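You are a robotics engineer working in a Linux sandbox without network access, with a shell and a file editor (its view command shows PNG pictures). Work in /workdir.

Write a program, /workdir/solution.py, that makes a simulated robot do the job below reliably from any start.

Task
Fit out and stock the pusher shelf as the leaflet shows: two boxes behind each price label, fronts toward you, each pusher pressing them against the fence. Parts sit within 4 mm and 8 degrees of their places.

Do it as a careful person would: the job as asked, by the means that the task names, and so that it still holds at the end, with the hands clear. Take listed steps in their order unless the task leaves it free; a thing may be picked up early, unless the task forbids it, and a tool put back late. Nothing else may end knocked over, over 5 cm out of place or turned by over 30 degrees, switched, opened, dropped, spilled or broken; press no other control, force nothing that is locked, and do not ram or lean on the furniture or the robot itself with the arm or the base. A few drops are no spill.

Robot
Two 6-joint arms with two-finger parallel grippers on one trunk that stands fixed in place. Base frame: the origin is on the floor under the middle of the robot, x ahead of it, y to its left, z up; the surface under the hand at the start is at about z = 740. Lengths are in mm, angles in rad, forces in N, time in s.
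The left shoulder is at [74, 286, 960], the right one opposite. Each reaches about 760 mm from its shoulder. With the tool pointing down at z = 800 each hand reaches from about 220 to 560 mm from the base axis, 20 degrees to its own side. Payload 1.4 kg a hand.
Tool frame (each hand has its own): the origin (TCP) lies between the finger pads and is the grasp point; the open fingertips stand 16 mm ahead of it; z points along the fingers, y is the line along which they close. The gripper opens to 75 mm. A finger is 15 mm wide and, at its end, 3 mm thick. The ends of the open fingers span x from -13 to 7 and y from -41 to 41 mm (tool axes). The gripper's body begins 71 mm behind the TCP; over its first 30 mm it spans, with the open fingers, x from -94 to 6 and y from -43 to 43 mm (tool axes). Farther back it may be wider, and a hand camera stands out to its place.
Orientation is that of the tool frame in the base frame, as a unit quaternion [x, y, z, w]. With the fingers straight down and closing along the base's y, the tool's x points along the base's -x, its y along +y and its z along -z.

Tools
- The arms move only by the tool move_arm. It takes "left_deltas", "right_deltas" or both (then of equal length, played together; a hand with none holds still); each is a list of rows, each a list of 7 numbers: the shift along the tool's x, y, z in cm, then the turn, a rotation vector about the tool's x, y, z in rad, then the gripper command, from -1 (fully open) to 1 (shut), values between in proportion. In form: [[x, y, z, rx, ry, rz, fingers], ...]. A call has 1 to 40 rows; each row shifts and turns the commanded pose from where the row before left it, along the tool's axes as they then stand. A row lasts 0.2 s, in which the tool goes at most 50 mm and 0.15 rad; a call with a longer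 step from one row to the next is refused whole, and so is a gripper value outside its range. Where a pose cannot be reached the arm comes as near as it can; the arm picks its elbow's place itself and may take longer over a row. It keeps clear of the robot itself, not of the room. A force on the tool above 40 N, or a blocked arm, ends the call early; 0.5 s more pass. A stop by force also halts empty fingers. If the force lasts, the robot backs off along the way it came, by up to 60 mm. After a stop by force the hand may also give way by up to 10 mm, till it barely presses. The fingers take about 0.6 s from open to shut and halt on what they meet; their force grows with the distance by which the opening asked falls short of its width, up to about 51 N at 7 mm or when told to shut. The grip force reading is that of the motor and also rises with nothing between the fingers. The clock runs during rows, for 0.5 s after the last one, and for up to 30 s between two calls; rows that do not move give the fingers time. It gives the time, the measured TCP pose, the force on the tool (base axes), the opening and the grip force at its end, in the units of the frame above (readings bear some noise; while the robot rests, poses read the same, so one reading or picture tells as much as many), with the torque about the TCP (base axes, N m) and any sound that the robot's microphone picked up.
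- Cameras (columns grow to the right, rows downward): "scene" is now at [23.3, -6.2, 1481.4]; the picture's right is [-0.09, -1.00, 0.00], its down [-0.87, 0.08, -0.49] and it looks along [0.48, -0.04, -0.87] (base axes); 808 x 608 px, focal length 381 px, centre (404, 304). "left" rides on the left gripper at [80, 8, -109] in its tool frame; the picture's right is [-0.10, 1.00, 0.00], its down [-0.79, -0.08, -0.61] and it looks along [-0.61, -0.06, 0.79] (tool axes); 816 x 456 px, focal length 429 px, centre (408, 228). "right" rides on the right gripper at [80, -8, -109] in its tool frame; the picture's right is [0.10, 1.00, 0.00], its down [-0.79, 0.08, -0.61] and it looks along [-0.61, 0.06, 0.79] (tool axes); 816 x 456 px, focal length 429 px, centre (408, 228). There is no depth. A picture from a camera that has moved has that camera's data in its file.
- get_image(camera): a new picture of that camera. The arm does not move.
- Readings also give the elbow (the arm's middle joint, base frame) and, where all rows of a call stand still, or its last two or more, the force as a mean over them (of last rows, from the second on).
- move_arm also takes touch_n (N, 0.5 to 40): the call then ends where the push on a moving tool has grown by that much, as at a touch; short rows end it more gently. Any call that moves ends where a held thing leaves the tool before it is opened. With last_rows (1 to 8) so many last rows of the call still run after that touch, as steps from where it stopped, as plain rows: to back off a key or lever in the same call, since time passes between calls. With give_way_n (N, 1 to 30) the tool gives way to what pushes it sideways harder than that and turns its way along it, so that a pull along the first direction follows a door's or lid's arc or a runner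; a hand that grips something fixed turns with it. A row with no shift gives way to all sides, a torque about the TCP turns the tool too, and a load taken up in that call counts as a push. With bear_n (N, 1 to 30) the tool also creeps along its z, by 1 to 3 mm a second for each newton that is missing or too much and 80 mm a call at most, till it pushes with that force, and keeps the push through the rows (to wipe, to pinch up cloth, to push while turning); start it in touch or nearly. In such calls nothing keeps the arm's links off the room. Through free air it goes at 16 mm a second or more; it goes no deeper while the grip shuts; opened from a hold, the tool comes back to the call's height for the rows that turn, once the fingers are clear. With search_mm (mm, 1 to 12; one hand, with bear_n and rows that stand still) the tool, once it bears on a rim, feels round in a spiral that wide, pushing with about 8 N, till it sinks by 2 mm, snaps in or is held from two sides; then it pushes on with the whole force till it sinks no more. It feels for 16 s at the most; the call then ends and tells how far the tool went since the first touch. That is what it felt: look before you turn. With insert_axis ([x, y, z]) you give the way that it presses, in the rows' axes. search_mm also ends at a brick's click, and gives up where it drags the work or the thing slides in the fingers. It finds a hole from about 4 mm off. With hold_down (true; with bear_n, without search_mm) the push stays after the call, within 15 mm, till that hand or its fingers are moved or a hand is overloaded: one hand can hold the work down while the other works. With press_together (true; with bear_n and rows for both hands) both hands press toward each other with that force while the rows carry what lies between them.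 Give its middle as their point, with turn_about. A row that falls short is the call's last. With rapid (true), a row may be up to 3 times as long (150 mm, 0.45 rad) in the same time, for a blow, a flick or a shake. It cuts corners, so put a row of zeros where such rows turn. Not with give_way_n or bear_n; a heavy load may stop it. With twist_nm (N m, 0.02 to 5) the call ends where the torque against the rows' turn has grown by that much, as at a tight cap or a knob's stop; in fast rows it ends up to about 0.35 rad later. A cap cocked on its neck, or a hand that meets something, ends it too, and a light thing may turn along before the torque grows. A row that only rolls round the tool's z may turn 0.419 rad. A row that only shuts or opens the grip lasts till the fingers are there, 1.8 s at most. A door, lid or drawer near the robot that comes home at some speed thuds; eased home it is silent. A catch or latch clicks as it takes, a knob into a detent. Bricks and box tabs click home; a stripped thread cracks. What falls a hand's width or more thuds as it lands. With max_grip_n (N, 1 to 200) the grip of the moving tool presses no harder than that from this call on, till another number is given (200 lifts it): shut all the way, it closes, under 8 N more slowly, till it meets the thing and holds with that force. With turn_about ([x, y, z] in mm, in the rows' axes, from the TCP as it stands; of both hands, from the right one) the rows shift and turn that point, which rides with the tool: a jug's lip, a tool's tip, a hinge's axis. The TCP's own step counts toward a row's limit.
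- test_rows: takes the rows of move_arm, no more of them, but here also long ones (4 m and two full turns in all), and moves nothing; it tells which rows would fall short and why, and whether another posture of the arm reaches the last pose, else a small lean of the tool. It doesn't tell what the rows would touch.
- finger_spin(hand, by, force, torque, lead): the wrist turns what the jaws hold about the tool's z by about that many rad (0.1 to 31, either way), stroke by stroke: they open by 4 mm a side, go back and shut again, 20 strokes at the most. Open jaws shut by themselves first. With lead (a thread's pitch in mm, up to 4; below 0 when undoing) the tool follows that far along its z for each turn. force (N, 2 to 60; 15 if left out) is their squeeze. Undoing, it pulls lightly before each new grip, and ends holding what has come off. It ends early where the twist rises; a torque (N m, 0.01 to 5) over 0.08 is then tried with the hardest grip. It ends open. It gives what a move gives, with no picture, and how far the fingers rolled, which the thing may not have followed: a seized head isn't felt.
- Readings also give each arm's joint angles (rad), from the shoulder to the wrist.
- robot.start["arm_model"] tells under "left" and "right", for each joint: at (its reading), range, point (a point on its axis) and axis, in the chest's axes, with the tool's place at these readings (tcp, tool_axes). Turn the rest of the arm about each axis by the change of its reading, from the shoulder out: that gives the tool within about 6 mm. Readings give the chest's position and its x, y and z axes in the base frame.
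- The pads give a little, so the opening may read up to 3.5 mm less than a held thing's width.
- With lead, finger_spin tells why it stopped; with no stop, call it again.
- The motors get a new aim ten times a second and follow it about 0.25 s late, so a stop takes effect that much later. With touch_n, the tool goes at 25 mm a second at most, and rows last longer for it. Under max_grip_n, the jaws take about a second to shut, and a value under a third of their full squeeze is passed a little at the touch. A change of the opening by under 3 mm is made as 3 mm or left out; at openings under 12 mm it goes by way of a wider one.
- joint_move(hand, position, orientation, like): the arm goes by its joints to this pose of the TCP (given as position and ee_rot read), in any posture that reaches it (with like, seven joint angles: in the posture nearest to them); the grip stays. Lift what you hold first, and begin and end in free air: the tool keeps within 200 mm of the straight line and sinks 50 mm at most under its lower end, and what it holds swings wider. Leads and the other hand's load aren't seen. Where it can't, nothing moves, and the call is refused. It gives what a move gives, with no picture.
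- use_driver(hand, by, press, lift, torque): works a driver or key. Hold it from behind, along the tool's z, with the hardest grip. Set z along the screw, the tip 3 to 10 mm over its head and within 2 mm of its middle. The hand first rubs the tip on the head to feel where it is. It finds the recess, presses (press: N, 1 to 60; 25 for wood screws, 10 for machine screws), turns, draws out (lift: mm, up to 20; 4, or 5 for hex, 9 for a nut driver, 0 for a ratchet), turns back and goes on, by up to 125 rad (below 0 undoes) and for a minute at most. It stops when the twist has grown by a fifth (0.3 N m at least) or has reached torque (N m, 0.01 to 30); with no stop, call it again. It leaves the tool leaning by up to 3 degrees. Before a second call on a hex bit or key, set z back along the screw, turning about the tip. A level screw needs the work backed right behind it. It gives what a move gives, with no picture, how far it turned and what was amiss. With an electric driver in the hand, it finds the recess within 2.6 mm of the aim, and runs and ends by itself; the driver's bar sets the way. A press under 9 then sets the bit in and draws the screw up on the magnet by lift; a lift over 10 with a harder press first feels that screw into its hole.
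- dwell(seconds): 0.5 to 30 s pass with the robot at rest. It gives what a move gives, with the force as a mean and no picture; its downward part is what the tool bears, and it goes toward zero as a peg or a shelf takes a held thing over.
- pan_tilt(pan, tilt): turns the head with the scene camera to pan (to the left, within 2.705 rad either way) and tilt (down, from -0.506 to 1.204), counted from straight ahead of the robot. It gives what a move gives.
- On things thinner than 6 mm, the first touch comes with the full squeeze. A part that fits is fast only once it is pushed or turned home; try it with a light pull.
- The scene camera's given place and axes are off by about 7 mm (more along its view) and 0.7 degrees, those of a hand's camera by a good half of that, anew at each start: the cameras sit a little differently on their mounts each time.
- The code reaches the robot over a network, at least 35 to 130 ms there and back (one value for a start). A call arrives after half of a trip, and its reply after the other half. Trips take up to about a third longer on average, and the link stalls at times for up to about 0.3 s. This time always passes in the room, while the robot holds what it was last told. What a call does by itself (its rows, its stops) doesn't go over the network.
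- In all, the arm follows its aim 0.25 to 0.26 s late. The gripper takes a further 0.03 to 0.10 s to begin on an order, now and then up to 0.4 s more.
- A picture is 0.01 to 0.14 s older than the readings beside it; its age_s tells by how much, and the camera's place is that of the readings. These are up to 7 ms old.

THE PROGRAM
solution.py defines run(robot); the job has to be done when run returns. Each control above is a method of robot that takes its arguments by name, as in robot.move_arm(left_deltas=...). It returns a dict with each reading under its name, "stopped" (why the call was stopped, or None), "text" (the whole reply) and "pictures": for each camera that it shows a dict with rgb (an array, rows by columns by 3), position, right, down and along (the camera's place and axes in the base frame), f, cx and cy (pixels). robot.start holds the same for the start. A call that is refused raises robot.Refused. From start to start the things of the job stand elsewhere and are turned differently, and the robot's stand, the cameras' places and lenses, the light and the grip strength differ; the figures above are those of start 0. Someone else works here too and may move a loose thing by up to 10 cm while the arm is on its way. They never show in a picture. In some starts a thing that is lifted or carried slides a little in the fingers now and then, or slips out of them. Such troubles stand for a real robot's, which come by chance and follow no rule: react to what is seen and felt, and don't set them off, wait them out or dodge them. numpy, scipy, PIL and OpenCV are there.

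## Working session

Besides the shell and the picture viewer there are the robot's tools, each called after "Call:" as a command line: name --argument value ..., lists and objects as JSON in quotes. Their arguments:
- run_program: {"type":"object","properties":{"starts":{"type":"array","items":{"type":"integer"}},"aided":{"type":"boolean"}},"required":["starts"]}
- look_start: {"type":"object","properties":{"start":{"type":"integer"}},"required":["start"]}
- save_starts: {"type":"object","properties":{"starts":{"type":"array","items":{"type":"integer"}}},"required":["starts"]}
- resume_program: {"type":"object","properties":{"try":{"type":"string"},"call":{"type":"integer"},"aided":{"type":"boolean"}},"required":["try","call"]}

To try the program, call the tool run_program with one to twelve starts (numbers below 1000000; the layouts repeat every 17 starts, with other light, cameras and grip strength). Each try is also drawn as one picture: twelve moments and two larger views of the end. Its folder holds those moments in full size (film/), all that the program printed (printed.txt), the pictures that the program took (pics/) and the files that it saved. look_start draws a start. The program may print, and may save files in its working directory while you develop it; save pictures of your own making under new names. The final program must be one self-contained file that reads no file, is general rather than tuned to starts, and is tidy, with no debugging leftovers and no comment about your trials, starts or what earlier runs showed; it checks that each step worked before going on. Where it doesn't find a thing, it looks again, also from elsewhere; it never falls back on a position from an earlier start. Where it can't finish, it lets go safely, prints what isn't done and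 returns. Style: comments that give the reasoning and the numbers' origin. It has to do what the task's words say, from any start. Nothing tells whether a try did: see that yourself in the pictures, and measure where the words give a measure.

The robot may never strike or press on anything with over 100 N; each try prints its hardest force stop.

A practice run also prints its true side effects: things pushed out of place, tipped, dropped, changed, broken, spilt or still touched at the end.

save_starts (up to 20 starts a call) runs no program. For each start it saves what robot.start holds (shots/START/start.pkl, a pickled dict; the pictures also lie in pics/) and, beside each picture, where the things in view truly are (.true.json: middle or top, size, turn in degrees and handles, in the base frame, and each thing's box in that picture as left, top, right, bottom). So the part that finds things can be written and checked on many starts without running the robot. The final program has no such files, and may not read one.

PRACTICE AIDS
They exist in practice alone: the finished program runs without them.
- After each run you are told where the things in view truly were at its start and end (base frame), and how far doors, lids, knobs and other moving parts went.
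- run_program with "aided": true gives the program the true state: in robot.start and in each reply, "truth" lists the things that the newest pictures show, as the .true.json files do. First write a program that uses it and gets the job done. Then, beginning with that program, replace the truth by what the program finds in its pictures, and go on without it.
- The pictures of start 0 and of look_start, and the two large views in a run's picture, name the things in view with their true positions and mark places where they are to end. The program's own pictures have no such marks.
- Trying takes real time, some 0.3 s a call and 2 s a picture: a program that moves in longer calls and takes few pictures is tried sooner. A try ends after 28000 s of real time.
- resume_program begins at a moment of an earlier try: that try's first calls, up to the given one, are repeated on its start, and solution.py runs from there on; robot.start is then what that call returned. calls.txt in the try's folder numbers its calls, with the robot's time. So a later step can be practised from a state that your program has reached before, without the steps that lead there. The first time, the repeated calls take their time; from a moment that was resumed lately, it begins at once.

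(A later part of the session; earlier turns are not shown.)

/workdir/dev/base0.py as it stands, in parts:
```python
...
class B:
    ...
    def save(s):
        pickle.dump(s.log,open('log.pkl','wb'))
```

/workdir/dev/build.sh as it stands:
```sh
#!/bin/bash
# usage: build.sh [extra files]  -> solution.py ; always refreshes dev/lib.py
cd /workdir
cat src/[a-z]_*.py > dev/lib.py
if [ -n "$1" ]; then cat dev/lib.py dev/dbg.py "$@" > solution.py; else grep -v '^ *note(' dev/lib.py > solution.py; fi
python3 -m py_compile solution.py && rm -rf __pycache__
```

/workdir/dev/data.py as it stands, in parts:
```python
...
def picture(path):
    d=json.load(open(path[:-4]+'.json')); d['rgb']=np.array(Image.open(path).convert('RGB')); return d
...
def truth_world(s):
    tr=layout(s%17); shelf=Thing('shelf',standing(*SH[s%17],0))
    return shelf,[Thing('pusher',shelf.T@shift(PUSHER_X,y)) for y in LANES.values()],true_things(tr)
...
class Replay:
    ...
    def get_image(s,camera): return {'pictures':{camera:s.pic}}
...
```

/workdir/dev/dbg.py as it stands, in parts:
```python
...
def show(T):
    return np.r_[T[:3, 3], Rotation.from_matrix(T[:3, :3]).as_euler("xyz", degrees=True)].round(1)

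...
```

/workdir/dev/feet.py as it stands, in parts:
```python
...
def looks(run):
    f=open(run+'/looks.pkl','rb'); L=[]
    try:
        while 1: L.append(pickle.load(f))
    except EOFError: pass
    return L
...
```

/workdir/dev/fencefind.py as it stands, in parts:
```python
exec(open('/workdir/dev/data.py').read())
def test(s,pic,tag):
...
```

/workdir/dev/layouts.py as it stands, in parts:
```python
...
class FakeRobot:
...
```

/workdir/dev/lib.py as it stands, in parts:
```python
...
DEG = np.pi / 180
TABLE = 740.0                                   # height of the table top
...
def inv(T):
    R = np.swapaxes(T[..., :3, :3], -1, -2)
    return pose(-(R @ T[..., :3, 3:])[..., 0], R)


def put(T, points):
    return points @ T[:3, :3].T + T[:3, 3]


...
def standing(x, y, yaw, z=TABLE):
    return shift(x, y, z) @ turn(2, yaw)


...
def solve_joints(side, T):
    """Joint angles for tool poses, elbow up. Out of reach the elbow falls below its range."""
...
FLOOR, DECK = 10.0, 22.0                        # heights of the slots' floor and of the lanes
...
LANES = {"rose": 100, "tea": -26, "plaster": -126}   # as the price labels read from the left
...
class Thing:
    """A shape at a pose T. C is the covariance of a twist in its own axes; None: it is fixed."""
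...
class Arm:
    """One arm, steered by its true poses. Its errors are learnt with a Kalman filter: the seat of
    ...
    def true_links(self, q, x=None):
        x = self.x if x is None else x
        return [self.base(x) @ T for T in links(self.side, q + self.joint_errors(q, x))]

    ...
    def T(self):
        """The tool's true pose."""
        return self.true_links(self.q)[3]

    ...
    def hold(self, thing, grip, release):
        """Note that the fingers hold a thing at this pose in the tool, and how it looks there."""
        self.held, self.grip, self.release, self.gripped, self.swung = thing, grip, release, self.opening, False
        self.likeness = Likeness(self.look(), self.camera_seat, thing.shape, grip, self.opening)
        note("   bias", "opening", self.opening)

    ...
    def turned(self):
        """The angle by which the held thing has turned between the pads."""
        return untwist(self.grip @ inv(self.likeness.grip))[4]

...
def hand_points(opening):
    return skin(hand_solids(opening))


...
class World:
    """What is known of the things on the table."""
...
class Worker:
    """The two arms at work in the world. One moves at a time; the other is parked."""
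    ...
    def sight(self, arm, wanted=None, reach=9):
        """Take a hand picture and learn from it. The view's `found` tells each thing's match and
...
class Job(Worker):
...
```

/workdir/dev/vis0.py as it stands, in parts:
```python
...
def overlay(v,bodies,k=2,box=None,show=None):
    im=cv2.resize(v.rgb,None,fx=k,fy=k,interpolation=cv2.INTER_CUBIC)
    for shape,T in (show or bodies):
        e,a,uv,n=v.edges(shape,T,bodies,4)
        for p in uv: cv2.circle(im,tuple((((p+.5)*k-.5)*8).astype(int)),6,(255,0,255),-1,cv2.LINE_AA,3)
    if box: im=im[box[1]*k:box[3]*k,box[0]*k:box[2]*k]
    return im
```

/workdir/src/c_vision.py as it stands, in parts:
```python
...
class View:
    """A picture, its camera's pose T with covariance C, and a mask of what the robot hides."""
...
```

```bash
cd /workdir && cat > dev/knock.py <<'E'
exec(open('/workdir/dev/data.py').read())
r=FakeRobot(2); arm=Arm(r,'left')
shelf,pushers,_=truth_world(223)
rose=Thing('rose',standing(412,150,-np.pi/2,TABLE+DECK))
for n in (644,652,658,662,672):
    v=View(picture(f'/workdir/runs/061_start223/pics/{n}_left.png'))
    q=solve_joints(1,v.given@inv(arm.mount)); T=arm.true_links(q)[3]
    P=put(T,hand_points(42)); L=put(inv(rose.T),P)
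    d=np.linalg.norm(np.maximum(np.maximum(rose.shape.low-L,L-rose.shape.high),0),axis=1)
    print(n,T[:3,3].round(),'tool z',T[:3,2].round(2),'tool x',T[:3,0].round(2),'nearest to rose',d.min().round(1),hand_points(42)[d.argmin()].round(),'q',q.round(2))
E
OMP_NUM_THREADS=1 python3 dev/knock.py; sed -n 604,640p runs/061_start223/calls.txt | tr '\n' ';'; grep -n "class Likeness" -A62 src/c_vision.py
```

```text
644 [547. 359. 843.] tool z [ 0.03 -0.17 -0.98] tool x [-0.01  0.98 -0.17] nearest to rose 116.6 [-94. -44. -54.] q [-0.09  0.92  0.98  1.2   1.39 -1.65]
652 [547. 357. 797.] tool z [ 0.04 -0.18 -0.98] tool x [-0.01  0.98 -0.18] nearest to rose 96.4 [-94. -44. -54.] q [-0.09  0.96  1.1   1.04  1.39 -1.65]
658 [454.  28. 894.] tool z [ 0.01 -0.2  -0.98] tool x [-0.06  0.98 -0.2 ] nearest to rose 69.6 [  6. -21.  15.] q [ 0.62  0.87  0.88  1.25  1.41 -0.88]
662 [475.  25. 886.] tool z [ 0.07 -0.28 -0.96] tool x [-0.04  0.96 -0.28] nearest to rose 72.4 [  6. -24.  15.] q [ 0.59  0.84  0.97  1.08  1.38 -0.91]
672 [548. 351. 882.] tool z [ 0.06 -0.21 -0.98] tool x [-0.01  0.98 -0.21] nearest to rose 141.9 [-94. -44. -54.] q [-0.09  0.89  0.89  1.3   1.36 -1.63]
604 874.2 s move_arm;605 875.2 s move_arm;606 875.3 s get_image;607 876.9 s move_arm;608 883.5 s move_arm;609 884.2 s move_arm;610 885.6 s move_arm;611 886.9 s move_arm;612 887.0 s get_image;613 890.0 s move_arm;614 890.8 s move_arm;615 891.6 s move_arm;616 891.7 s get_image;617 893.6 s move_arm;618 894.5 s move_arm;619 897.3 s move_arm;620 898.1 s move_arm;621 898.8 s move_arm;622 902.4 s move_arm;623 903.2 s move_arm;624 904.0 s move_arm;625 904.0 s get_image;626 907.3 s move_arm;627 908.1 s move_arm;628 908.9 s move_arm;629 910.6 s move_arm;630 911.6 s move_arm;631 912.6 s move_arm;632 914.2 s move_arm;633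 915.5 s move_arm;634 916.3 s move_arm;635 917.0 s move_arm;636 921.6 s move_arm;637 922.4 s move_arm;638 922.4 s get_image;639 926.2 s move_arm;640 927.0 s move_arm;239:class Likeness:
240-    """How a thing looks in the fingers as it is taken, to follow it if it slides. It is seen almost
241-    edge on and printed lines run close to its edges, which would mislead a fit of its shape.
242-    All poses are in the tool's axes."""
243-
244-    BLURS = (4, 2, 0.8)
245-    FREEDOM = np.array([10, 0.5, 10, 0.5 * DEG, 10 * DEG, 0.5 * DEG])     # the pads leave it three ways to go
246-
247-    def __init__(self, view, seat, shape, grip, opening):
248-        self.view, self.grip = view, grip
249-        view.T = seat
250-        view.hidden = view.cover(hand_solids(opening)[6:8], 4)
251-        grown = [put(grip, solid + 0.7 * np.sign(solid - solid.mean(0))) for solid in shape.solids]
252-        uv = 2.0 * np.random.default_rng(0).permutation(np.indices(view.size // 2).T.reshape(-1, 2))
253-        in_sight = [Thing("held", pose(), shape=Shape(solids)) for solids in (grown, finger_solids(opening))]
254-        depth, _, surface = view.cast(uv, in_sight)
255-        on = np.flatnonzero((surface == 0) & view.shows(uv))[:3000]
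256-        self.points = seat[:3, 3] + view.rays(uv[on]) * depth[on, None]
257-        self.fields = self.fields_of(view)
258-
259-    def fields_of(self, view):
260-        view.hidden = self.view.hidden
261-        return [view.edge_field(blur) for blur in self.BLURS]
262-
263-    def seen(self, field, slides, count=None):
264-        """For each slide, the field at the thing's points, as one vector of unit length."""
265-        values = sample(field, self.view.pixels(put_all(slides, self.points[:count]))).reshape(len(slides), -1)
266-        return values / (np.linalg.norm(values, axis=1, keepdims=True) + 1e-6)
267-
268-    def polish(self, fields, slide):
269-        """Gauss-Newton steps toward the likest slide near this one. Returns its likeness and it."""
270-        u, nudges, pull = untwist(slide) / self.FREEDOM, np.tile([0.02, 0.2], 3), 0.06 ** 2
271-        for old, new in zip(self.fields[1:], fields[1:]):
272-            wanted = self.seen(old, pose()[None])[0]
273-            for _ in range(6):
274-                trials = u + np.vstack([np.zeros(6), np.diag(nudges), -np.diag(nudges)])
275-                values = self.seen(new, np.array([twist(v * self.FREEDOM) for v in trials]))
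276-                J = (values[1:7] - values[7:]) / (2 * nudges[:, None])
277-                u = u + np.linalg.solve(J @ J.T + pull * np.eye(6), 1.3 * J @ (wanted - values[0]) - pull * u)
278-        return values[0] @ wanted - pull / 2 * u @ u, twist(u * self.FREEDOM)
279-
280-    def follow(self, view):
281-        """How alike the thing looks in a later picture (0 to 1), and its pose there."""
282-        fields, grid = self.fields_of(copy.copy(view)), np.mgrid[-12:13:2, -8:21:2, -44:45:2]
283-        slides = (shift(grid[0], 0, grid[1]) @ turn(1, grid[2] * DEG)).reshape(-1, 4, 4)
284-        wanted = self.seen(self.fields[0], pose()[None], 400)[0]
285-        score = in_parts(lambda part: self.seen(fields[0], part, 400) @ wanted, slides)
286-        score = score.reshape(grid.shape[1:]) - 0.001 * np.linalg.norm(grid, axis=0)
287-        peaks = np.flatnonzero(score == maximum_filter(score, 3))
288-        starts = [pose(), *slides[peaks[np.argsort(-score.flat[peaks])[:2]]]]
289-        likeness, slide = max((self.polish(fields, start) for start in starts), key=lambda r: r[0])
290-        return likeness, twist(untwist(slide) * [1, 0, 1, 0, 1, 0]) @ self.grip
```

```bash
cd /workdir && cat > solution.py <<'E'
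def run(robot):
    r = robot.get_image(camera="scene")
    print(r["left_position"], r["left_ee_rot"], r["left_contact_force"])
    print([(t["name"], t["centre"], t["tilt"]) for t in r.get("truth", []) if "box" in t["name"]])
E
```

```text
(no output)
```

Call:
resume_program --try "061_start223" --call 612 --aided true

```text
start 223: the program crashed; ended at 887 s after 1 calls; force stops 0; side effects: pt tea is still touched; picture: runs/062_start223/film.png
truly, at the start (base frame, mm): shelf divider middle [433.0, -164.0, 773.0], turned -87.0 degrees; shelf divider middle [300.0, -256.0, 773.0], turned -102.0 degrees; shelf divider middle [502.0, -287.0, 773.0], turned -92.0 degrees; shelf divider middle [508.0, -402.0, 773.0], turned -114.0 degrees; front fence middle [296.0, 124.0, 763.0], turned -87.0 degrees; rose soap box middle [269.0, 379.0, 781.0], turned -89.0 degrees; rose soap box middle [441.0, 330.0, 781.0], turned -83.0 degrees; tea soap box middle [359.0, 316.0, 781.0], turned -88.0 degrees; tea soap box middle [553.0, 352.0, 781.0], turned -92.0 degrees; plaster box middle [362.0, 482.0, 785.0], turned -91.0 degrees; plaster box middle [485.0, 474.0, 785.0], turned -94.0 degrees; price strip middle [235.0, -26.0, 755.0], turned -89.0 degrees; right pusher middle [406.0, -76.0, 788.0], slid to -0.0 (shut 0.0, open 135.0); left pusher middle [406.0, 150.0, 788.0], slid to -0.0 (shut 0.0, open 135.0); middle pusher middle [406.0, 24.0, 788.0], slid to -0.0 (shut 0.0, open 135.0)
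truly, at the end (base frame, mm): shelf divider middle [480.0, 213.0, 783.0], turned -90.0 degrees; shelf divider middle [480.0, -113.0, 783.0], turned -90.0 degrees; shelf divider middle [480.0, -39.0, 783.0], turned -90.0 degrees; shelf divider middle [480.0, 87.0, 783.0], turned -90.0 degrees; front fence middle [387.0, 50.0, 773.0], turned -90.0 degrees; rose soap box middle [269.0, 379.0, 781.0], turned -89.0 degrees; rose soap box middle [416.0, 148.0, 803.0], turned -90.0 degrees; tea soap box middle [413.0, 24.0, 803.0], turned -90.0 degrees; tea soap box middle [459.0, 35.0, 879.0], turned -90.0 degrees; plaster box middle [413.0, -76.0, 807.0], turned -90.0 degrees; plaster box middle [485.0, 474.0, 785.0], turned -94.0 degrees; price strip middle [365.0, 50.0, 765.0], turned -90.0 degrees; middle pusher middle [540.0, 24.0, 788.0], slid to 134.5 (shut 0.0, open 135.0); right pusher middle [540.0, -76.0, 788.0], slid to 134.5 (shut 0.0, open 135.0); left pusher middle [540.0, 150.0, 788.0], slid to 134.6 (shut 0.0, open 135.0); leaflet middle [737.0, -17.0, 873.0], turned -89.0 degrees
truly, parts that move: right pusher slides from 0 (shut) to 135 (open) mm: -0 at the start, -0 to 135 on the way, 134.5 at the end; left pusher slides from 0 (shut) to 135 (open) mm: -0 at the start, -0 to 134.9 on the way, 134.6 at the end; middle pusher slides from 0 (shut) to 135 (open) mm: -0 at the start, -0 to 135 on the way, 134.5 at the end
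Traceback (most recent call last):
  File "solution.py", line 3, in run
    print(r["left_position"], r["left_ee_rot"], r["left_contact_force"])
          ~^^^^^^^^^^^^^^^^^
KeyError: 'left_position'
```

```bash
cd /workdir && cat > solution.py <<'E'
def run(robot):
    r = robot.start
    print(r.get("left_position"), r.get("left_ee_rot"), r.get("left_contact_force"), r.get("left_elbow"))
    robot.get_image(camera="scene")
E
```

```text
(no output)
```

Call:
resume_program --try "061_start223" --call 618 --aided true

```text
start 223: the program ran to its end; ended at 895 s after 1 calls; force stops 0; side effects: pt tea is still touched; picture: runs/063_start223/film.png
truly, at the start (base frame, mm): shelf divider middle [433.0, -164.0, 773.0], turned -87.0 degrees; shelf divider middle [300.0, -256.0, 773.0], turned -102.0 degrees; shelf divider middle [502.0, -287.0, 773.0], turned -92.0 degrees; shelf divider middle [508.0, -402.0, 773.0], turned -114.0 degrees; front fence middle [296.0, 124.0, 763.0], turned -87.0 degrees; rose soap box middle [269.0, 379.0, 781.0], turned -89.0 degrees; rose soap box middle [441.0, 330.0, 781.0], turned -83.0 degrees; tea soap box middle [359.0, 316.0, 781.0], turned -88.0 degrees; tea soap box middle [553.0, 352.0, 781.0], turned -92.0 degrees; plaster box middle [362.0, 482.0, 785.0], turned -91.0 degrees; plaster box middle [485.0, 474.0, 785.0], turned -94.0 degrees; price strip middle [235.0, -26.0, 755.0], turned -89.0 degrees; right pusher middle [406.0, -76.0, 788.0], slid to -0.0 (shut 0.0, open 135.0); left pusher middle [406.0, 150.0, 788.0], slid to -0.0 (shut 0.0, open 135.0); middle pusher middle [406.0, 24.0, 788.0], slid to -0.0 (shut 0.0, open 135.0)
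truly, at the end (base frame, mm): shelf divider middle [480.0, 213.0, 783.0], turned -90.0 degrees; shelf divider middle [480.0, -113.0, 783.0], turned -90.0 degrees; shelf divider middle [480.0, -39.0, 783.0], turned -90.0 degrees; shelf divider middle [480.0, 87.0, 783.0], turned -90.0 degrees; front fence middle [387.0, 50.0, 773.0], turned -90.0 degrees; rose soap box middle [269.0, 379.0, 781.0], turned -89.0 degrees; rose soap box middle [464.0, 150.0, 783.0], turned -93.0 degrees; tea soap box middle [413.0, 23.0, 803.0], turned -90.0 degrees; tea soap box middle [475.0, 31.0, 890.0], turned -91.0 degrees; plaster box middle [413.0, -76.0, 807.0], turned -90.0 degrees; plaster box middle [485.0, 474.0, 785.0], turned -94.0 degrees; price strip middle [365.0, 50.0, 765.0], turned -90.0 degrees; middle pusher middle [540.0, 24.0, 788.0], slid to 134.5 (shut 0.0, open 135.0); right pusher middle [540.0, -76.0, 788.0], slid to 134.5 (shut 0.0, open 135.0); left pusher middle [540.0, 150.0, 788.0], slid to 134.6 (shut 0.0, open 135.0); leaflet middle [737.0, -17.0, 873.0], turned -89.0 degrees
truly, parts that move: right pusher slides from 0 (shut) to 135 (open) mm: -0 at the start, -0 to 134.5 on the way, 134.5 at the end; left pusher slides from 0 (shut) to 135 (open) mm: -0 at the start, -0 to 134.6 on the way, 134.6 at the end; middle pusher slides from 0 (shut) to 135 (open) mm: -0 at the start, -0 to 134.5 on the way, 134.5 at the end
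[472.4, 17.2, 912.6] [0.681, 0.716, -0.099, 0.115] [-5.3, 3.5, -4.7] [250.0, 173.0, 1121.9]
```

Call:
resume_program --try "061_start223" --call 613 --aided true

```text
start 223: the program ran to its end; ended at 890 s after 1 calls; force stops 0; side effects: pt tea is still touched; picture: runs/064_start223/film.png
truly, at the start (base frame, mm): shelf divider middle [433.0, -164.0, 773.0], turned -87.0 degrees; shelf divider middle [300.0, -256.0, 773.0], turned -102.0 degrees; shelf divider middle [502.0, -287.0, 773.0], turned -92.0 degrees; shelf divider middle [508.0, -402.0, 773.0], turned -114.0 degrees; front fence middle [296.0, 124.0, 763.0], turned -87.0 degrees; rose soap box middle [269.0, 379.0, 781.0], turned -89.0 degrees; rose soap box middle [441.0, 330.0, 781.0], turned -83.0 degrees; tea soap box middle [359.0, 316.0, 781.0], turned -88.0 degrees; tea soap box middle [553.0, 352.0, 781.0], turned -92.0 degrees; plaster box middle [362.0, 482.0, 785.0], turned -91.0 degrees; plaster box middle [485.0, 474.0, 785.0], turned -94.0 degrees; price strip middle [235.0, -26.0, 755.0], turned -89.0 degrees; right pusher middle [406.0, -76.0, 788.0], slid to -0.0 (shut 0.0, open 135.0); left pusher middle [406.0, 150.0, 788.0], slid to -0.0 (shut 0.0, open 135.0); middle pusher middle [406.0, 24.0, 788.0], slid to -0.0 (shut 0.0, open 135.0)
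truly, at the end (base frame, mm): shelf divider middle [480.0, 213.0, 783.0], turned -90.0 degrees; shelf divider middle [480.0, -113.0, 783.0], turned -90.0 degrees; shelf divider middle [480.0, -39.0, 783.0], turned -90.0 degrees; shelf divider middle [480.0, 87.0, 783.0], turned -90.0 degrees; front fence middle [387.0, 50.0, 773.0], turned -90.0 degrees; rose soap box middle [269.0, 379.0, 781.0], turned -89.0 degrees; rose soap box middle [430.0, 149.0, 807.0], turned -89.0 degrees; tea soap box middle [413.0, 24.0, 803.0], turned -90.0 degrees; tea soap box middle [483.0, 34.0, 871.0], turned -89.0 degrees; plaster box middle [413.0, -76.0, 807.0], turned -90.0 degrees; plaster box middle [485.0, 474.0, 785.0], turned -94.0 degrees; price strip middle [365.0, 50.0, 765.0], turned -90.0 degrees; middle pusher middle [540.0, 24.0, 788.0], slid to 134.5 (shut 0.0, open 135.0); right pusher middle [540.0, -76.0, 788.0], slid to 134.5 (shut 0.0, open 135.0); left pusher middle [540.0, 150.0, 788.0], slid to 134.6 (shut 0.0, open 135.0); leaflet middle [737.0, -17.0, 873.0], turned -89.0 degrees
truly, parts that move: right pusher slides from 0 (shut) to 135 (open) mm: -0 at the start, -0 to 134.5 on the way, 134.5 at the end; left pusher slides from 0 (shut) to 135 (open) mm: -0 at the start, -0 to 134.6 on the way, 134.6 at the end; middle pusher slides from 0 (shut) to 135 (open) mm: -0 at the start, -0 to 134.5 on the way, 134.5 at the end
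[477.1, 20.6, 894.8] [0.681, 0.716, -0.076, 0.132] [10.4, -5.9, 3.7] [241.0, 178.0, 1134.9]
```

```bash
cd /workdir && cat > dev/untilback.py <<'E'

# ---- ends after the first try at the back tea box
class Done(Exception): pass
_attempt = Job.attempt
SEEN = []
def attempt(self, name, action):
    ok = _attempt(self, name, action)
    if name == "looking round" and "back tea box" in SEEN: raise Done
    SEEN.append(name)
    return ok
Job.attempt = attempt
_run2 = run
def run(robot):
    with contextlib.suppress(Done): _run2(robot)
E
dev/build.sh dev/log.py dev/untilback.py && echo ok; for r in runs/046_*; do awk '/STEP/{s=$4" "$5; n=0} /leg/{n=0} /bias/{n=1} /look/{if(n==1 && s ~ /^back/){print s, $0; n=0}}' $r/log.txt; done | sed 's/look \(.\).*corr/\1 corr/' | cut -c1-190 | head -50
```

```text
ok
back tea [562 812]   l corr [-0.78  0.   -0.21 -0.02 -0.13  0.09] true-est [-0.4  1.1  1. ] dyaw -0.2 tilt 1 (est 1) w=41.8
back plaster [607 867]   l corr [-0.37 -0.09 -0.11  0.01 -0.04 -0.07] true-est [1.7 1.5 0.4] dyaw 0.3 tilt 0 (est 0) w=64.2
back plaster [639 911]   r corr [-0.09 -0.28  0.2   0.01 -0.   -0.09] true-est [0.4 0.2 0.5] dyaw 0.0 tilt 0 (est 0) w=38.8
back rose [687 969]   l corr [ 0.1   0.2   0.36  0.02 -0.04  0.04] true-est [0.3 0.9 0.7] dyaw -0.2 tilt 0 (est 0) w=41.8
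back tea [680 997]   l corr [ 0.14  0.61 -0.56 -0.16  0.06  0.03] true-est [-4.5  1.8 11.8] dyaw 1.0 tilt 3 (est 1) w=42.4
back tea [712 1040]   l corr [ 1.52  0.59  0.31 -0.06  0.01  0.01] true-est [ 0.4 -1.2  0.7] dyaw 0.0 tilt 0 (est 0) w=41.9
back plaster [759 1098]   l corr [ 0.23 -0.23 -0.07  0.04  0.01  0.03] true-est [0.2 0.6 1.1] dyaw 0.5 tilt 0 (est 0) w=38.9
back plaster [790 1144]   r corr [ 0.56 -0.42 -0.72  0.09  0.13  0.02] true-est [-1.1 -0.4  0.5] dyaw 0.1 tilt 0 (est 0) w=38.9
back rose [838 1198]   l corr [ 0.05  0.4   0.14 -0.05 -0.05 -0.09] true-est [-0.7  0.7  0.2] dyaw -0.1 tilt 0 (est 0) w=41.9
back tea [704 1025]   l corr [ 0.07 -0.7   0.22  0.11 -0.03 -0.04] true-est [-6.6  0.2 -5.4] dyaw 0.1 tilt 7 (est 5) w=41.5
back tea [780 1118]   l corr [ 1.04 -0.17 -0.49  0.07  0.07 -0.09] true-est [-4.9  1.6  1.1] dyaw -0.0 tilt 1 (est 1) w=41.8
back plaster [826 1180]   l corr [-1.7   0.4   0.52 -0.17 -0.25 -0.32] true-est [-1.4 -0.5  2.2] dyaw -0.2 tilt 3 (est 2) w=38.8
back plaster [860 1228]   r corr [ 1.26  0.41  0.01  0.03  0.18 -0.05] true-est [-0.6 -1.6  0.2] dyaw 0.1 tilt 1 (est 0) w=38.8
back rose [906 1286]   l corr [-0.07 -0.41  0.41  0.01 -0.13 -0.  ] true-est [-1.3  1.5  0.7] dyaw -0.0 tilt 1 (est 1) w=41.8
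back tea [719 1029]   l corr [-1.21 -2.23  0.41 -0.15  0.02 -0.31] true-est [0.5 3.6 7.2] dyaw 0.1 tilt 2 (est 2) w=45.6
back tea [750 1074]   r corr [ 1.26  1.22  7.06  0.3  -0.03 -1.41] true-est [10.3 -2.5  4.9] dyaw 0.2 tilt 1 (est 2) w=41.8
back plaster [798 1138]   l corr [-0.07 -0.92 -0.01  0.09 -0.16 -0.11] true-est [-2.5 -2.8  0.6] dyaw 0.4 tilt 2 (est 2) w=64.4
back plaster [834 1202]   r corr [-1.61 -0.34  1.28  0.01 -0.33  0.29] true-est [-1.5 -4.   0.5] dyaw 0.2 tilt 1 (est 0) w=38.9
back rose [885 1262]   l corr [-0.51  0.28  0.04 -0.16 -0.12 -0.19] true-est [ 1.6 -0.8  1.6] dyaw 0.5 tilt 7 (est 7) w=41.8
back tea [578 898]   l corr [-0.63  0.03 -0.16  0.   -0.06 -0.  ] true-est [2.4 1.4 6.4] dyaw -0.2 tilt 0 (est 1) w=41.8
back tea [614 950]   r corr [ 0.88  0.18 -0.28 -0.02  0.12  0.12] true-est [ 0.5 -0.7 -0.4] dyaw -0.2 tilt 1 (est 1) w=41.8
back plaster [661 1018]   l corr [ 4.22  0.42 -0.47  0.06  0.42 -0.06] true-est [-1.9 -1.2  2.5] dyaw -0.4 tilt 1 (est 0) w=38.8
back plaster [695 1069]   r corr [-1.1   0.06  0.26 -0.04 -0.06 -0.04] true-est [-1.2 -1.3  1.7] dyaw 0.0 tilt 0 (est 1) w=38.8
back rose [746 1131]   l corr [-2.43 -0.13  0.52 -0.39  0.29  0.05] true-est [0.5 1.1 1.5] dyaw -0.1 tilt 1 (est 0) w=41.8
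back tea [655 1033]   l corr [0.57 2.33 0.21 0.14 0.19 0.34] true-est [ 1.5 -2.2  9.9] dyaw -0.7 tilt 4 (est 2) w=42.3
back tea [689 1084]   l corr [ 2.33  1.31 -0.68 -0.05  0.5  -0.41] true-est [-7.2 -0.8  0.6] dyaw 0.6 tilt 4 (est 3) w=41.8
back plaster [740 1156]   l corr [-0.05 -1.08 -0.23  0.2  -0.27 -0.44] true-est [-1.1 -0.1  3.4] dyaw -0.1 tilt 1 (est 0) w=64.4
back plaster [773 1201]   r corr [-2.17 -0.44 -1.42  0.    0.17  0.1 ] true-est [-0.3  1.4  0.7] dyaw 0.2 tilt 7 (est 8) w=38.9
back rose [821 1262]   l corr [-0.74 -0.09  0.04  0.07 -0.11 -0.14] true-est [-1.1 -0.9  0.9] dyaw -0.3 tilt 5 (est 5) w=41.8
back tea [621 905]   l corr [ 0.43  0.19 -0.    0.05 -0.02  0.01] true-est [-0.9 -1.9  1.5] dyaw 0.0 tilt 1 (est 0) w=41.9
back plaster [667 964]   l corr [ 0.96 -0.27 -0.11 -0.1  -0.05 -0.01] true-est [-0.3  0.   1.4] dyaw 0.5 tilt 1 (est 0) w=38.9
back plaster [695 1006]   r corr [ 0.48 -0.38  0.03  0.09  0.01 -0.09] true-est [ 2.4 -0.5  0.8] dyaw -1.3 tilt 1 (est 0) w=38.9
back rose [743 1068]   l corr [-0.54  0.41  0.   -0.1  -0.08  0.09] true-est [ 1.  -1.5  1.2] dyaw -0.1 tilt 0 (est 0) w=41.9
back tea [717 1142]   l corr [ 0.03 -0.25 -0.62  0.02 -0.   -0.05] true-est [ 1.5 -1.1 12.8] dyaw 0.3 tilt 2 (est 1) w=41.8
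back tea [752 1202]   r corr [ 0.14 -1.55  0.47  0.27  0.    0.04] true-est [ 2.3 -3.6  0.1] dyaw -0.1 tilt 2 (est 0) w=41.8
back plaster [801 1262]   l corr [ 0.24  0.43 -0.09 -0.18  0.   -0.08] true-est [-1.1  1.2  2.6] dyaw -0.5 tilt 2 (est 2) w=39.0
back plaster [841 1318]   r corr [-0.4   0.31  0.09 -0.08 -0.05  0.12] true-est [-1.2 -1.1  1.4] dyaw 0.2 tilt 1 (est 1) w=39.0
back rose [890 1380]   l corr [ 0.76  0.37 -0.51 -0.06  0.14 -0.12] true-est [-1.7  1.2  0.9] dyaw -0.2 tilt 0 (est 0) w=41.8
back tea [585 897]   l corr [-0.61 -0.4   0.08 -0.04 -0.09 -0.03] true-est [-0.1  0.8  6.3] dyaw 0.1 tilt 1 (est 1) w=42.5
back tea [612 940]   r corr [ 1.47  0.18 -0.69  0.08  0.16  0.07] true-est [ 1.3 -1.   0.8] dyaw 0.2 tilt 4 (est 4) w=41.7
back plaster [660 1006]   l corr [-0.47  0.47 -0.19 -0.12 -0.1   0.  ] true-est [-3.5 -1.9  1.6] dyaw -0.2 tilt 1 (est 0) w=38.6
back plaster [692 1061]   r corr [ 0.8   0.24 -0.15 -0.01  0.25 -0.02] true-est [-4.3 -1.9  0.6] dyaw 0.5 tilt 6 (est 6) w=39.0
back rose [735 1115]   l corr [-2.02 -0.15  0.53 -0.02 -0.4  -0.27] true-est [-0.8  1.1  2.4] dyaw -0.4 tilt 0 (est 1) w=41.7
back tea [630 924]   l corr [ 0.75  0.06 -0.24  0.07  0.03 -0.12] true-est [3.3 2.2 6.5] dyaw 0.4 tilt 3 (est 1) w=41.9
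back tea [665 971]   l corr [ 0.37  0.28  0.   -0.06  0.07  0.11] true-est [-7.4  0.4  1.2] dyaw 0.0 tilt 4 (est 4) w=41.9
back plaster [713 1038]   l corr [0. 0. 0. 0. 0. 0.] true-est [-3.4 -2.7  3.1] dyaw -0.3 tilt 1 (est 0) w=64.3
back plaster [745 1095]   r corr [ 0.16 -1.86  0.43  0.13  0.03  0.01] true-est [-0.6 -1.7  1. ] dyaw 0.1 tilt 3 (est 3) w=38.7
back rose [801 1166]   l corr [-1.49 -0.02  0.07 -0.05 -0.17  0.05] true-est [-0.6  0.7  0.4] dyaw -0.1 tilt 9 (est 9) w=41.9
back tea [567 827]   l corr [-3.06  1.06  0.07 -0.23 -0.45  0.17] true-est [4.6 1.3 1.2] dyaw 0.3 tilt 2 (est 1) w=41.9
back tea [600 880]   r corr [-1.05  0.77 -0.05 -0.08 -0.18  0.15] true-est [ 0.4  1.2 -0. ] dyaw -0.4 tilt 1 (est 1) w=41.9
```

Call:
run_program --starts '[223]' --aided true

```text
start 223: the program ran to its end; ended at 989 s after 639 calls; force stops 0; side effects: none; picture: runs/065_start223/film.png
truly, at the start (base frame, mm): shelf divider middle [433.0, -164.0, 773.0], turned -87.0 degrees; shelf divider middle [300.0, -256.0, 773.0], turned -102.0 degrees; shelf divider middle [502.0, -287.0, 773.0], turned -92.0 degrees; shelf divider middle [508.0, -402.0, 773.0], turned -114.0 degrees; front fence middle [296.0, 124.0, 763.0], turned -87.0 degrees; rose soap box middle [269.0, 379.0, 781.0], turned -89.0 degrees; rose soap box middle [441.0, 330.0, 781.0], turned -83.0 degrees; tea soap box middle [359.0, 316.0, 781.0], turned -88.0 degrees; tea soap box middle [553.0, 352.0, 781.0], turned -92.0 degrees; plaster box middle [362.0, 482.0, 785.0], turned -91.0 degrees; plaster box middle [485.0, 474.0, 785.0], turned -94.0 degrees; price strip middle [235.0, -26.0, 755.0], turned -89.0 degrees; right pusher middle [406.0, -76.0, 788.0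], slid to -0.0 (shut 0.0, open 135.0); left pusher middle [406.0, 150.0, 788.0], slid to -0.0 (shut 0.0, open 135.0); middle pusher middle [406.0, 24.0, 788.0], slid to -0.0 (shut 0.0, open 135.0)
truly, at the end (base frame, mm): shelf divider middle [480.0, 213.0, 783.0], turned -90.0 degrees; shelf divider middle [480.0, -113.0, 783.0], turned -90.0 degrees; shelf divider middle [479.0, -39.0, 783.0], turned -90.0 degrees; shelf divider middle [480.0, 87.0, 783.0], turned -90.0 degrees; front fence middle [387.0, 50.0, 773.0], turned -90.0 degrees; rose soap box middle [269.0, 379.0, 781.0], turned -89.0 degrees; rose soap box middle [413.0, 148.0, 803.0], turned -90.0 degrees; tea soap box middle [414.0, 25.0, 803.0], turned -90.0 degrees; tea soap box middle [471.0, 23.0, 803.0], turned -90.0 degrees; plaster box middle [414.0, -77.0, 807.0], turned -91.0 degrees; plaster box middle [485.0, 474.0, 785.0], turned -94.0 degrees; price strip middle [365.0, 50.0, 765.0], turned -90.0 degrees
truly, parts that move: right pusher slides from 0 (shut) to 135 (open) mm: -0 at the start, -0 to 135 on the way, 134.5 at the end; left pusher slides from 0 (shut) to 135 (open) mm: -0 at the start, -0 to 135 on the way, 134.6 at the end; middle pusher slides from 0 (shut) to 135 (open) mm: -0 at the start, -0 to 135 on the way, 134.6 at the end
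divider 1: the fingers met something
real 635 cpu 255 calls 639
```

```bash
cd /workdir && grep -n "STEP back tea" -A26 runs/065_start223/log.txt | cut -c1-230; cat > dev/knock.py <<'E'
exec(open('/workdir/dev/feet.py').read().split("def cases")[0])
L=looks('/workdir/runs/065_start223')
call=int(sys.argv[1]); l=[l for l in L if l['call']>=call][0]
r=Replay(2); arm=Arm(r,'left'); arm.__dict__.update(l['arm']); arm.held=None
things=[Thing(b[0],b[1]) for b in l['before']]
for t,b in zip(things,l['before']): t.home,t.inspected=b[2:]
w=World.__new__(World); w.shelf,w.leaflet=things[:2]; w.pushers=dict(zip(LANES,things[2:5])); w.parts=things[5:]
job=Worker.__new__(Worker); job.world=w; job.arms=[arm]
tea=things[l['wanted']]
print('shelf',show(w.shelf.T), 'tea',show(tea.T))
ims=[]
for n in (641,644,658,662):
    r.pic=picture(f'/workdir/runs/061_start223/pics/{n}_left.png')
    arm.q=solve_joints(1,View(r.pic).given@inv(arm.mount)); arm.opening=68 if n<650 else 42
    if n==658:
        pic=r.pic; r.pic=picture('/workdir/runs/061_start223/pics/652_left.png'); q=arm.q
        arm.q=solve_joints(1,View(r.pic).given@inv(arm.mount)); print('pinch',show(inv(tea.T)@arm.T))
        arm.hold(tea,inv(arm.T)@tea.T,50); arm.load=0.1; arm.q=q; r.pic=pic
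    T0=arm.T; v=job.sight(arm,tea if n<650 else None)
    print(n,'before',show(inv(w.shelf.T)@T0),'after',show(inv(w.shelf.T)@arm.T),f'match {v.match:.2f}',' '.join(f"{k.kind[:2]}{m:.2f}/{c}" for k,(m,c) in v.found.items() if c>15), 'turned',arm.held and round(arm.turned()/DEG,1), arm.held and show(inv(w.shelf.T)@tea.T))
    ims.append(overlay(v,w.things,k=1))
Image.fromarray(np.vstack([np.hstack(ims[k:k+2]) for k in (0,2)])).save('/workdir/pics/a.png')
E
c=$(grep "STEP back tea" runs/065_start223/log.txt | head -1 | sed 's/\[\([0-9]*\).*/\1/'); OMP_NUM_THREADS=1 python3 dev/knock.py $((c+1))
```

```text
256:[594 926] STEP back tea box
257-[594 926] leg left tea [548.9 356.4 740.    0.    0.  -93.1] [  0.   0.  66. 180.  10. 180.] 0 goal [468.7  26.8 762.   -0.    0.  -90.4]
258-[597 936]    RESTING 0.9
259-[599 936]   look l sh0.51/177 pu0.58/89 di0.74/116 di0.68/51 fe0.53/28 st0.75/21 ro0.76/17 te0.75/90 corr [-0.04 -0.95  0.38  0.09  0.1  -0.07] true-est [0.7 0.  0. ] dyaw 0.6 tilt 0 (est 0) w=67.8
260-[602 939]   look l sh0.54/114 pu0.56/42 di0.72/90 di0.71/39 st0.74/18 te0.75/123 corr [ 0.02 -0.42 -0.43  0.02  0.13 -0.04] true-est [0.5 0.4 0. ] dyaw 0.4 tilt 0 (est 0) w=67.8
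261-[605 942]    at grip [-0.07  0.03 -0.68 -0.1   0.05  0.01] 0.42
262-[608 946]    bias opening 41.8
263-[613 958]    RESTING 2.5
264-[615 958]    slide [ 0.   -0.02 -0.02] 0.04 0.83
265-[615 958]   look l sh0.64/77 pu0.54/145 pu0.49/43 di0.73/54 te0.72/62 corr [ 0.18 -0.28  0.25  0.03 -0.02  0.02] true-est [-0.1 -0.7  0.4] dyaw 0.2 tilt 1 (est 1) w=41.8
266-[620 964]    slide [ 0.03 -0.    0.05] 0.1 0.81
267-[620 964]   look l sh0.65/66 pu0.53/153 pu0.51/26 di0.71/48 te0.64/117 corr [ 0.1   0.45 -0.09 -0.   -0.03  0.06] true-est [ 1.1 -0.4  0.7] dyaw -0.2 tilt 8 (est 8) w=41.8
268-[620 964] peck -8 0 [-6.1  -0.33 39.48 -5.    0.01 55.52]
269-[625 969]    slide [ 0.03 -0.02  0.03] 0.08 0.82
270-[625 969]   look l sh0.68/71 pu0.55/210 pu0.37/16 di0.67/45 te0.65/133 ro0.64/19 corr [ 0.26  0.25 -0.15 -0.01 -0.01 -0.04] true-est [-0.   0.2  0.4] dyaw -0.0 tilt 0 (est 0) w=41.8
271-[625 969] levelled [ 2.8   1.5  41.43  2.8   1.54 41.86] False
272-[632 977]    slide [ 0.09 -0.05  0.09] 0.23 0.79
273-[632 977]   look l sh0.57/45 pu0.53/250 di0.83/18 di0.71/36 te0.47/132 ro0.55/44 corr [ 0.08  0.08 -0.11 -0.    0.   -0.01] true-est [0.1 0.3 1.4] dyaw 0.0 tilt 1 (est 1) w=41.8
274-[632 977] down [-1.14  0.67  0.33 -1.14  0.63  0.85]
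275-[636 984]   look l sh0.65/92 pu0.53/141 pu0.47/18 di0.67/73 di0.80/54 te0.67/97 pl0.72/32 te0.85/114 corr [ 0.16  0.13 -0.12  0.01 -0.02 -0.  ] true-est [ 0.3  0.1 -0.1] dyaw 0.1 tilt 0 (est 0) w=49.8
276-[636 984] placed [ 0.7   0.39  0.09 -0.15  0.02 -0.09] 0.85
277-[636 984]    rss 410
278-[639 989] survey: pushers [np.float64(134.5), np.float64(134.5), np.float64(134.5)] missing []
shelf [400.4  53.3 740.    0.    0.   -0.4] tea [548.9 356.4 740.    0.    0.  -93.1]
641 before [146.8 305.5 157.2 179.4  10.   88. ] after [146.1 305.7 157.1 179.5   9.9  88. ] match 0.65 sh0.57/176 pu0.56/91 di0.73/117 di0.66/53 fe0.56/29 st0.77/22 ro0.72/17 te0.73/89 turned None None
644 before [ 146.   304.4  109.1 -179.8   10.    87.4] after [ 145.8  304.6  109.4 -179.8    9.9   87.4] match 0.65 sh0.54/113 pu0.54/38 di0.72/84 di0.75/38 st0.68/19 te0.72/123 turned None None
pinch [  -0.4   -0.9   63.2 -180.    10.2 -179.9]
658 before [  53.8  -16.5  158.9 -178.6    9.3   90.5] after [  53.6  -16.7  159.  -178.6    9.4   90.4] match 0.63 sh0.70/77 pu0.53/146 pu0.63/53 di0.69/63 di0.77/20 te0.71/48 turned 5.6 [ 53.1 -11.1  96.8  -1.4   6.4 -90. ]
662 before [ 74.7 -20.8 150.  177.4  14.   89.4] after [ 75.1 -20.3 150.1 177.4  13.9  89.3] match 0.59 sh0.51/62 pu0.55/130 pu0.41/16 di0.70/35 te0.64/106 turned 14.8 [ 78.8 -11.1  89.4   2.6  11.  -89.6]
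```

```bash
cd /workdir && cat > dev/hovermiss.py <<'E'
exec(open('/workdir/dev/feet.py').read().split("def cases")[0])
rows=[]
for run in sorted(glob.glob(sys.argv[1])):
    L=looks(run); log=open(run+'/log.txt').read().split('\n')
    for k,line in enumerate(log):
        m=re.match(r'\[(\d+) \d+\] leg (\w+) (rose|tea|plaster) .* goal \[(.*)\]',line)
        if not m: continue
        goal=np.array(m[4].split(),float)
        for nxt in log[k+1:k+14]:
            if 'bias' in nxt: break
        else: continue
        c=int(nxt[1:].split()[0]); ls=[l for l in L if l['call']>c and l['held'] is not None][:1]
        if not ls or ls[0]['call']>c+16: continue
        l=ls[0]; T=l['after'][l['held']]
        d=T[:3,3]-goal[:3]-[0,0,64]; x=goal[0]-l['after'][0][0,3]
        rows.append((run[-8:],c,m[2],m[3],'back' if x>45 else 'front',d.round(1)))
D=np.array([r[-1] for r in rows]); print(len(D),'mean',D.mean(0).round(1),'sd',D.std(0).round(1))
for r in sorted(rows,key=lambda r:-np.linalg.norm(r[-1][:2]))[:25]: print(*r)
print(np.percentile(np.linalg.norm(D[:,:2],axis=1),[50,75,90,95,99]).round(1))
E
OMP_NUM_THREADS=1 python3 dev/hovermiss.py 'runs/04[0236]_*'
```

```text
184 mean [-0.1  0.6 -0.5] sd [4.  2.6 3.6]
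start171 472 left tea front [-19.4  11.5   0.5]
start137 472 left tea front [-19.8  10.6  -1.5]
start133 662 left tea back [-19.2   9.9  15.8]
start130 625 left rose front [-19.1   9.2  -1.8]
start141 752 right plaster back [-15.3  -5.3  -2.6]
start130 602 left rose front [-12.1   4.3  -3.6]
start135 805 right plaster back [  9.8  -1.1 -10.1]
start137 451 left tea front [-7.   5.5  2.9]
start141 543 right plaster front [ -0.8   8.3 -14.8]
start169 742 right tea back [ 2.2  7.8 -0.7]
start174 685 right plaster back [7.4 0.7 0.8]
start175 793 left rose back [ 7.2  1.6 -2.9]
start130 491 left tea front [-2.3  6.7 -5.8]
start175 737 right plaster back [1.  6.9 1.1]
start134 686 left tea back [ 6.7 -1.5  0. ]
start168 698 left tea back [ 4.7 -4.7 -9.1]
start129 651 right tea back [ 6.3  1.6 -0.1]
start130 557 right plaster front [ 2.6 -5.7  5.3]
start137 594 left rose front [-6.1  1.1 -1.8]
start137 535 right plaster front [5.4 2.  2.2]
start171 813 left rose back [5.3 2.1 1.8]
start130 473 left tea front [-1.8  5.4 -0.9]
start135 714 right tea back [-5.5  1.2 -1.2]
start137 795 left rose back [ 5.3  0.7 -1.8]
start135 749 left rose front [5.1 1.6 1.1]
[ 2.4  3.8  6.1  8.  21.7]
```

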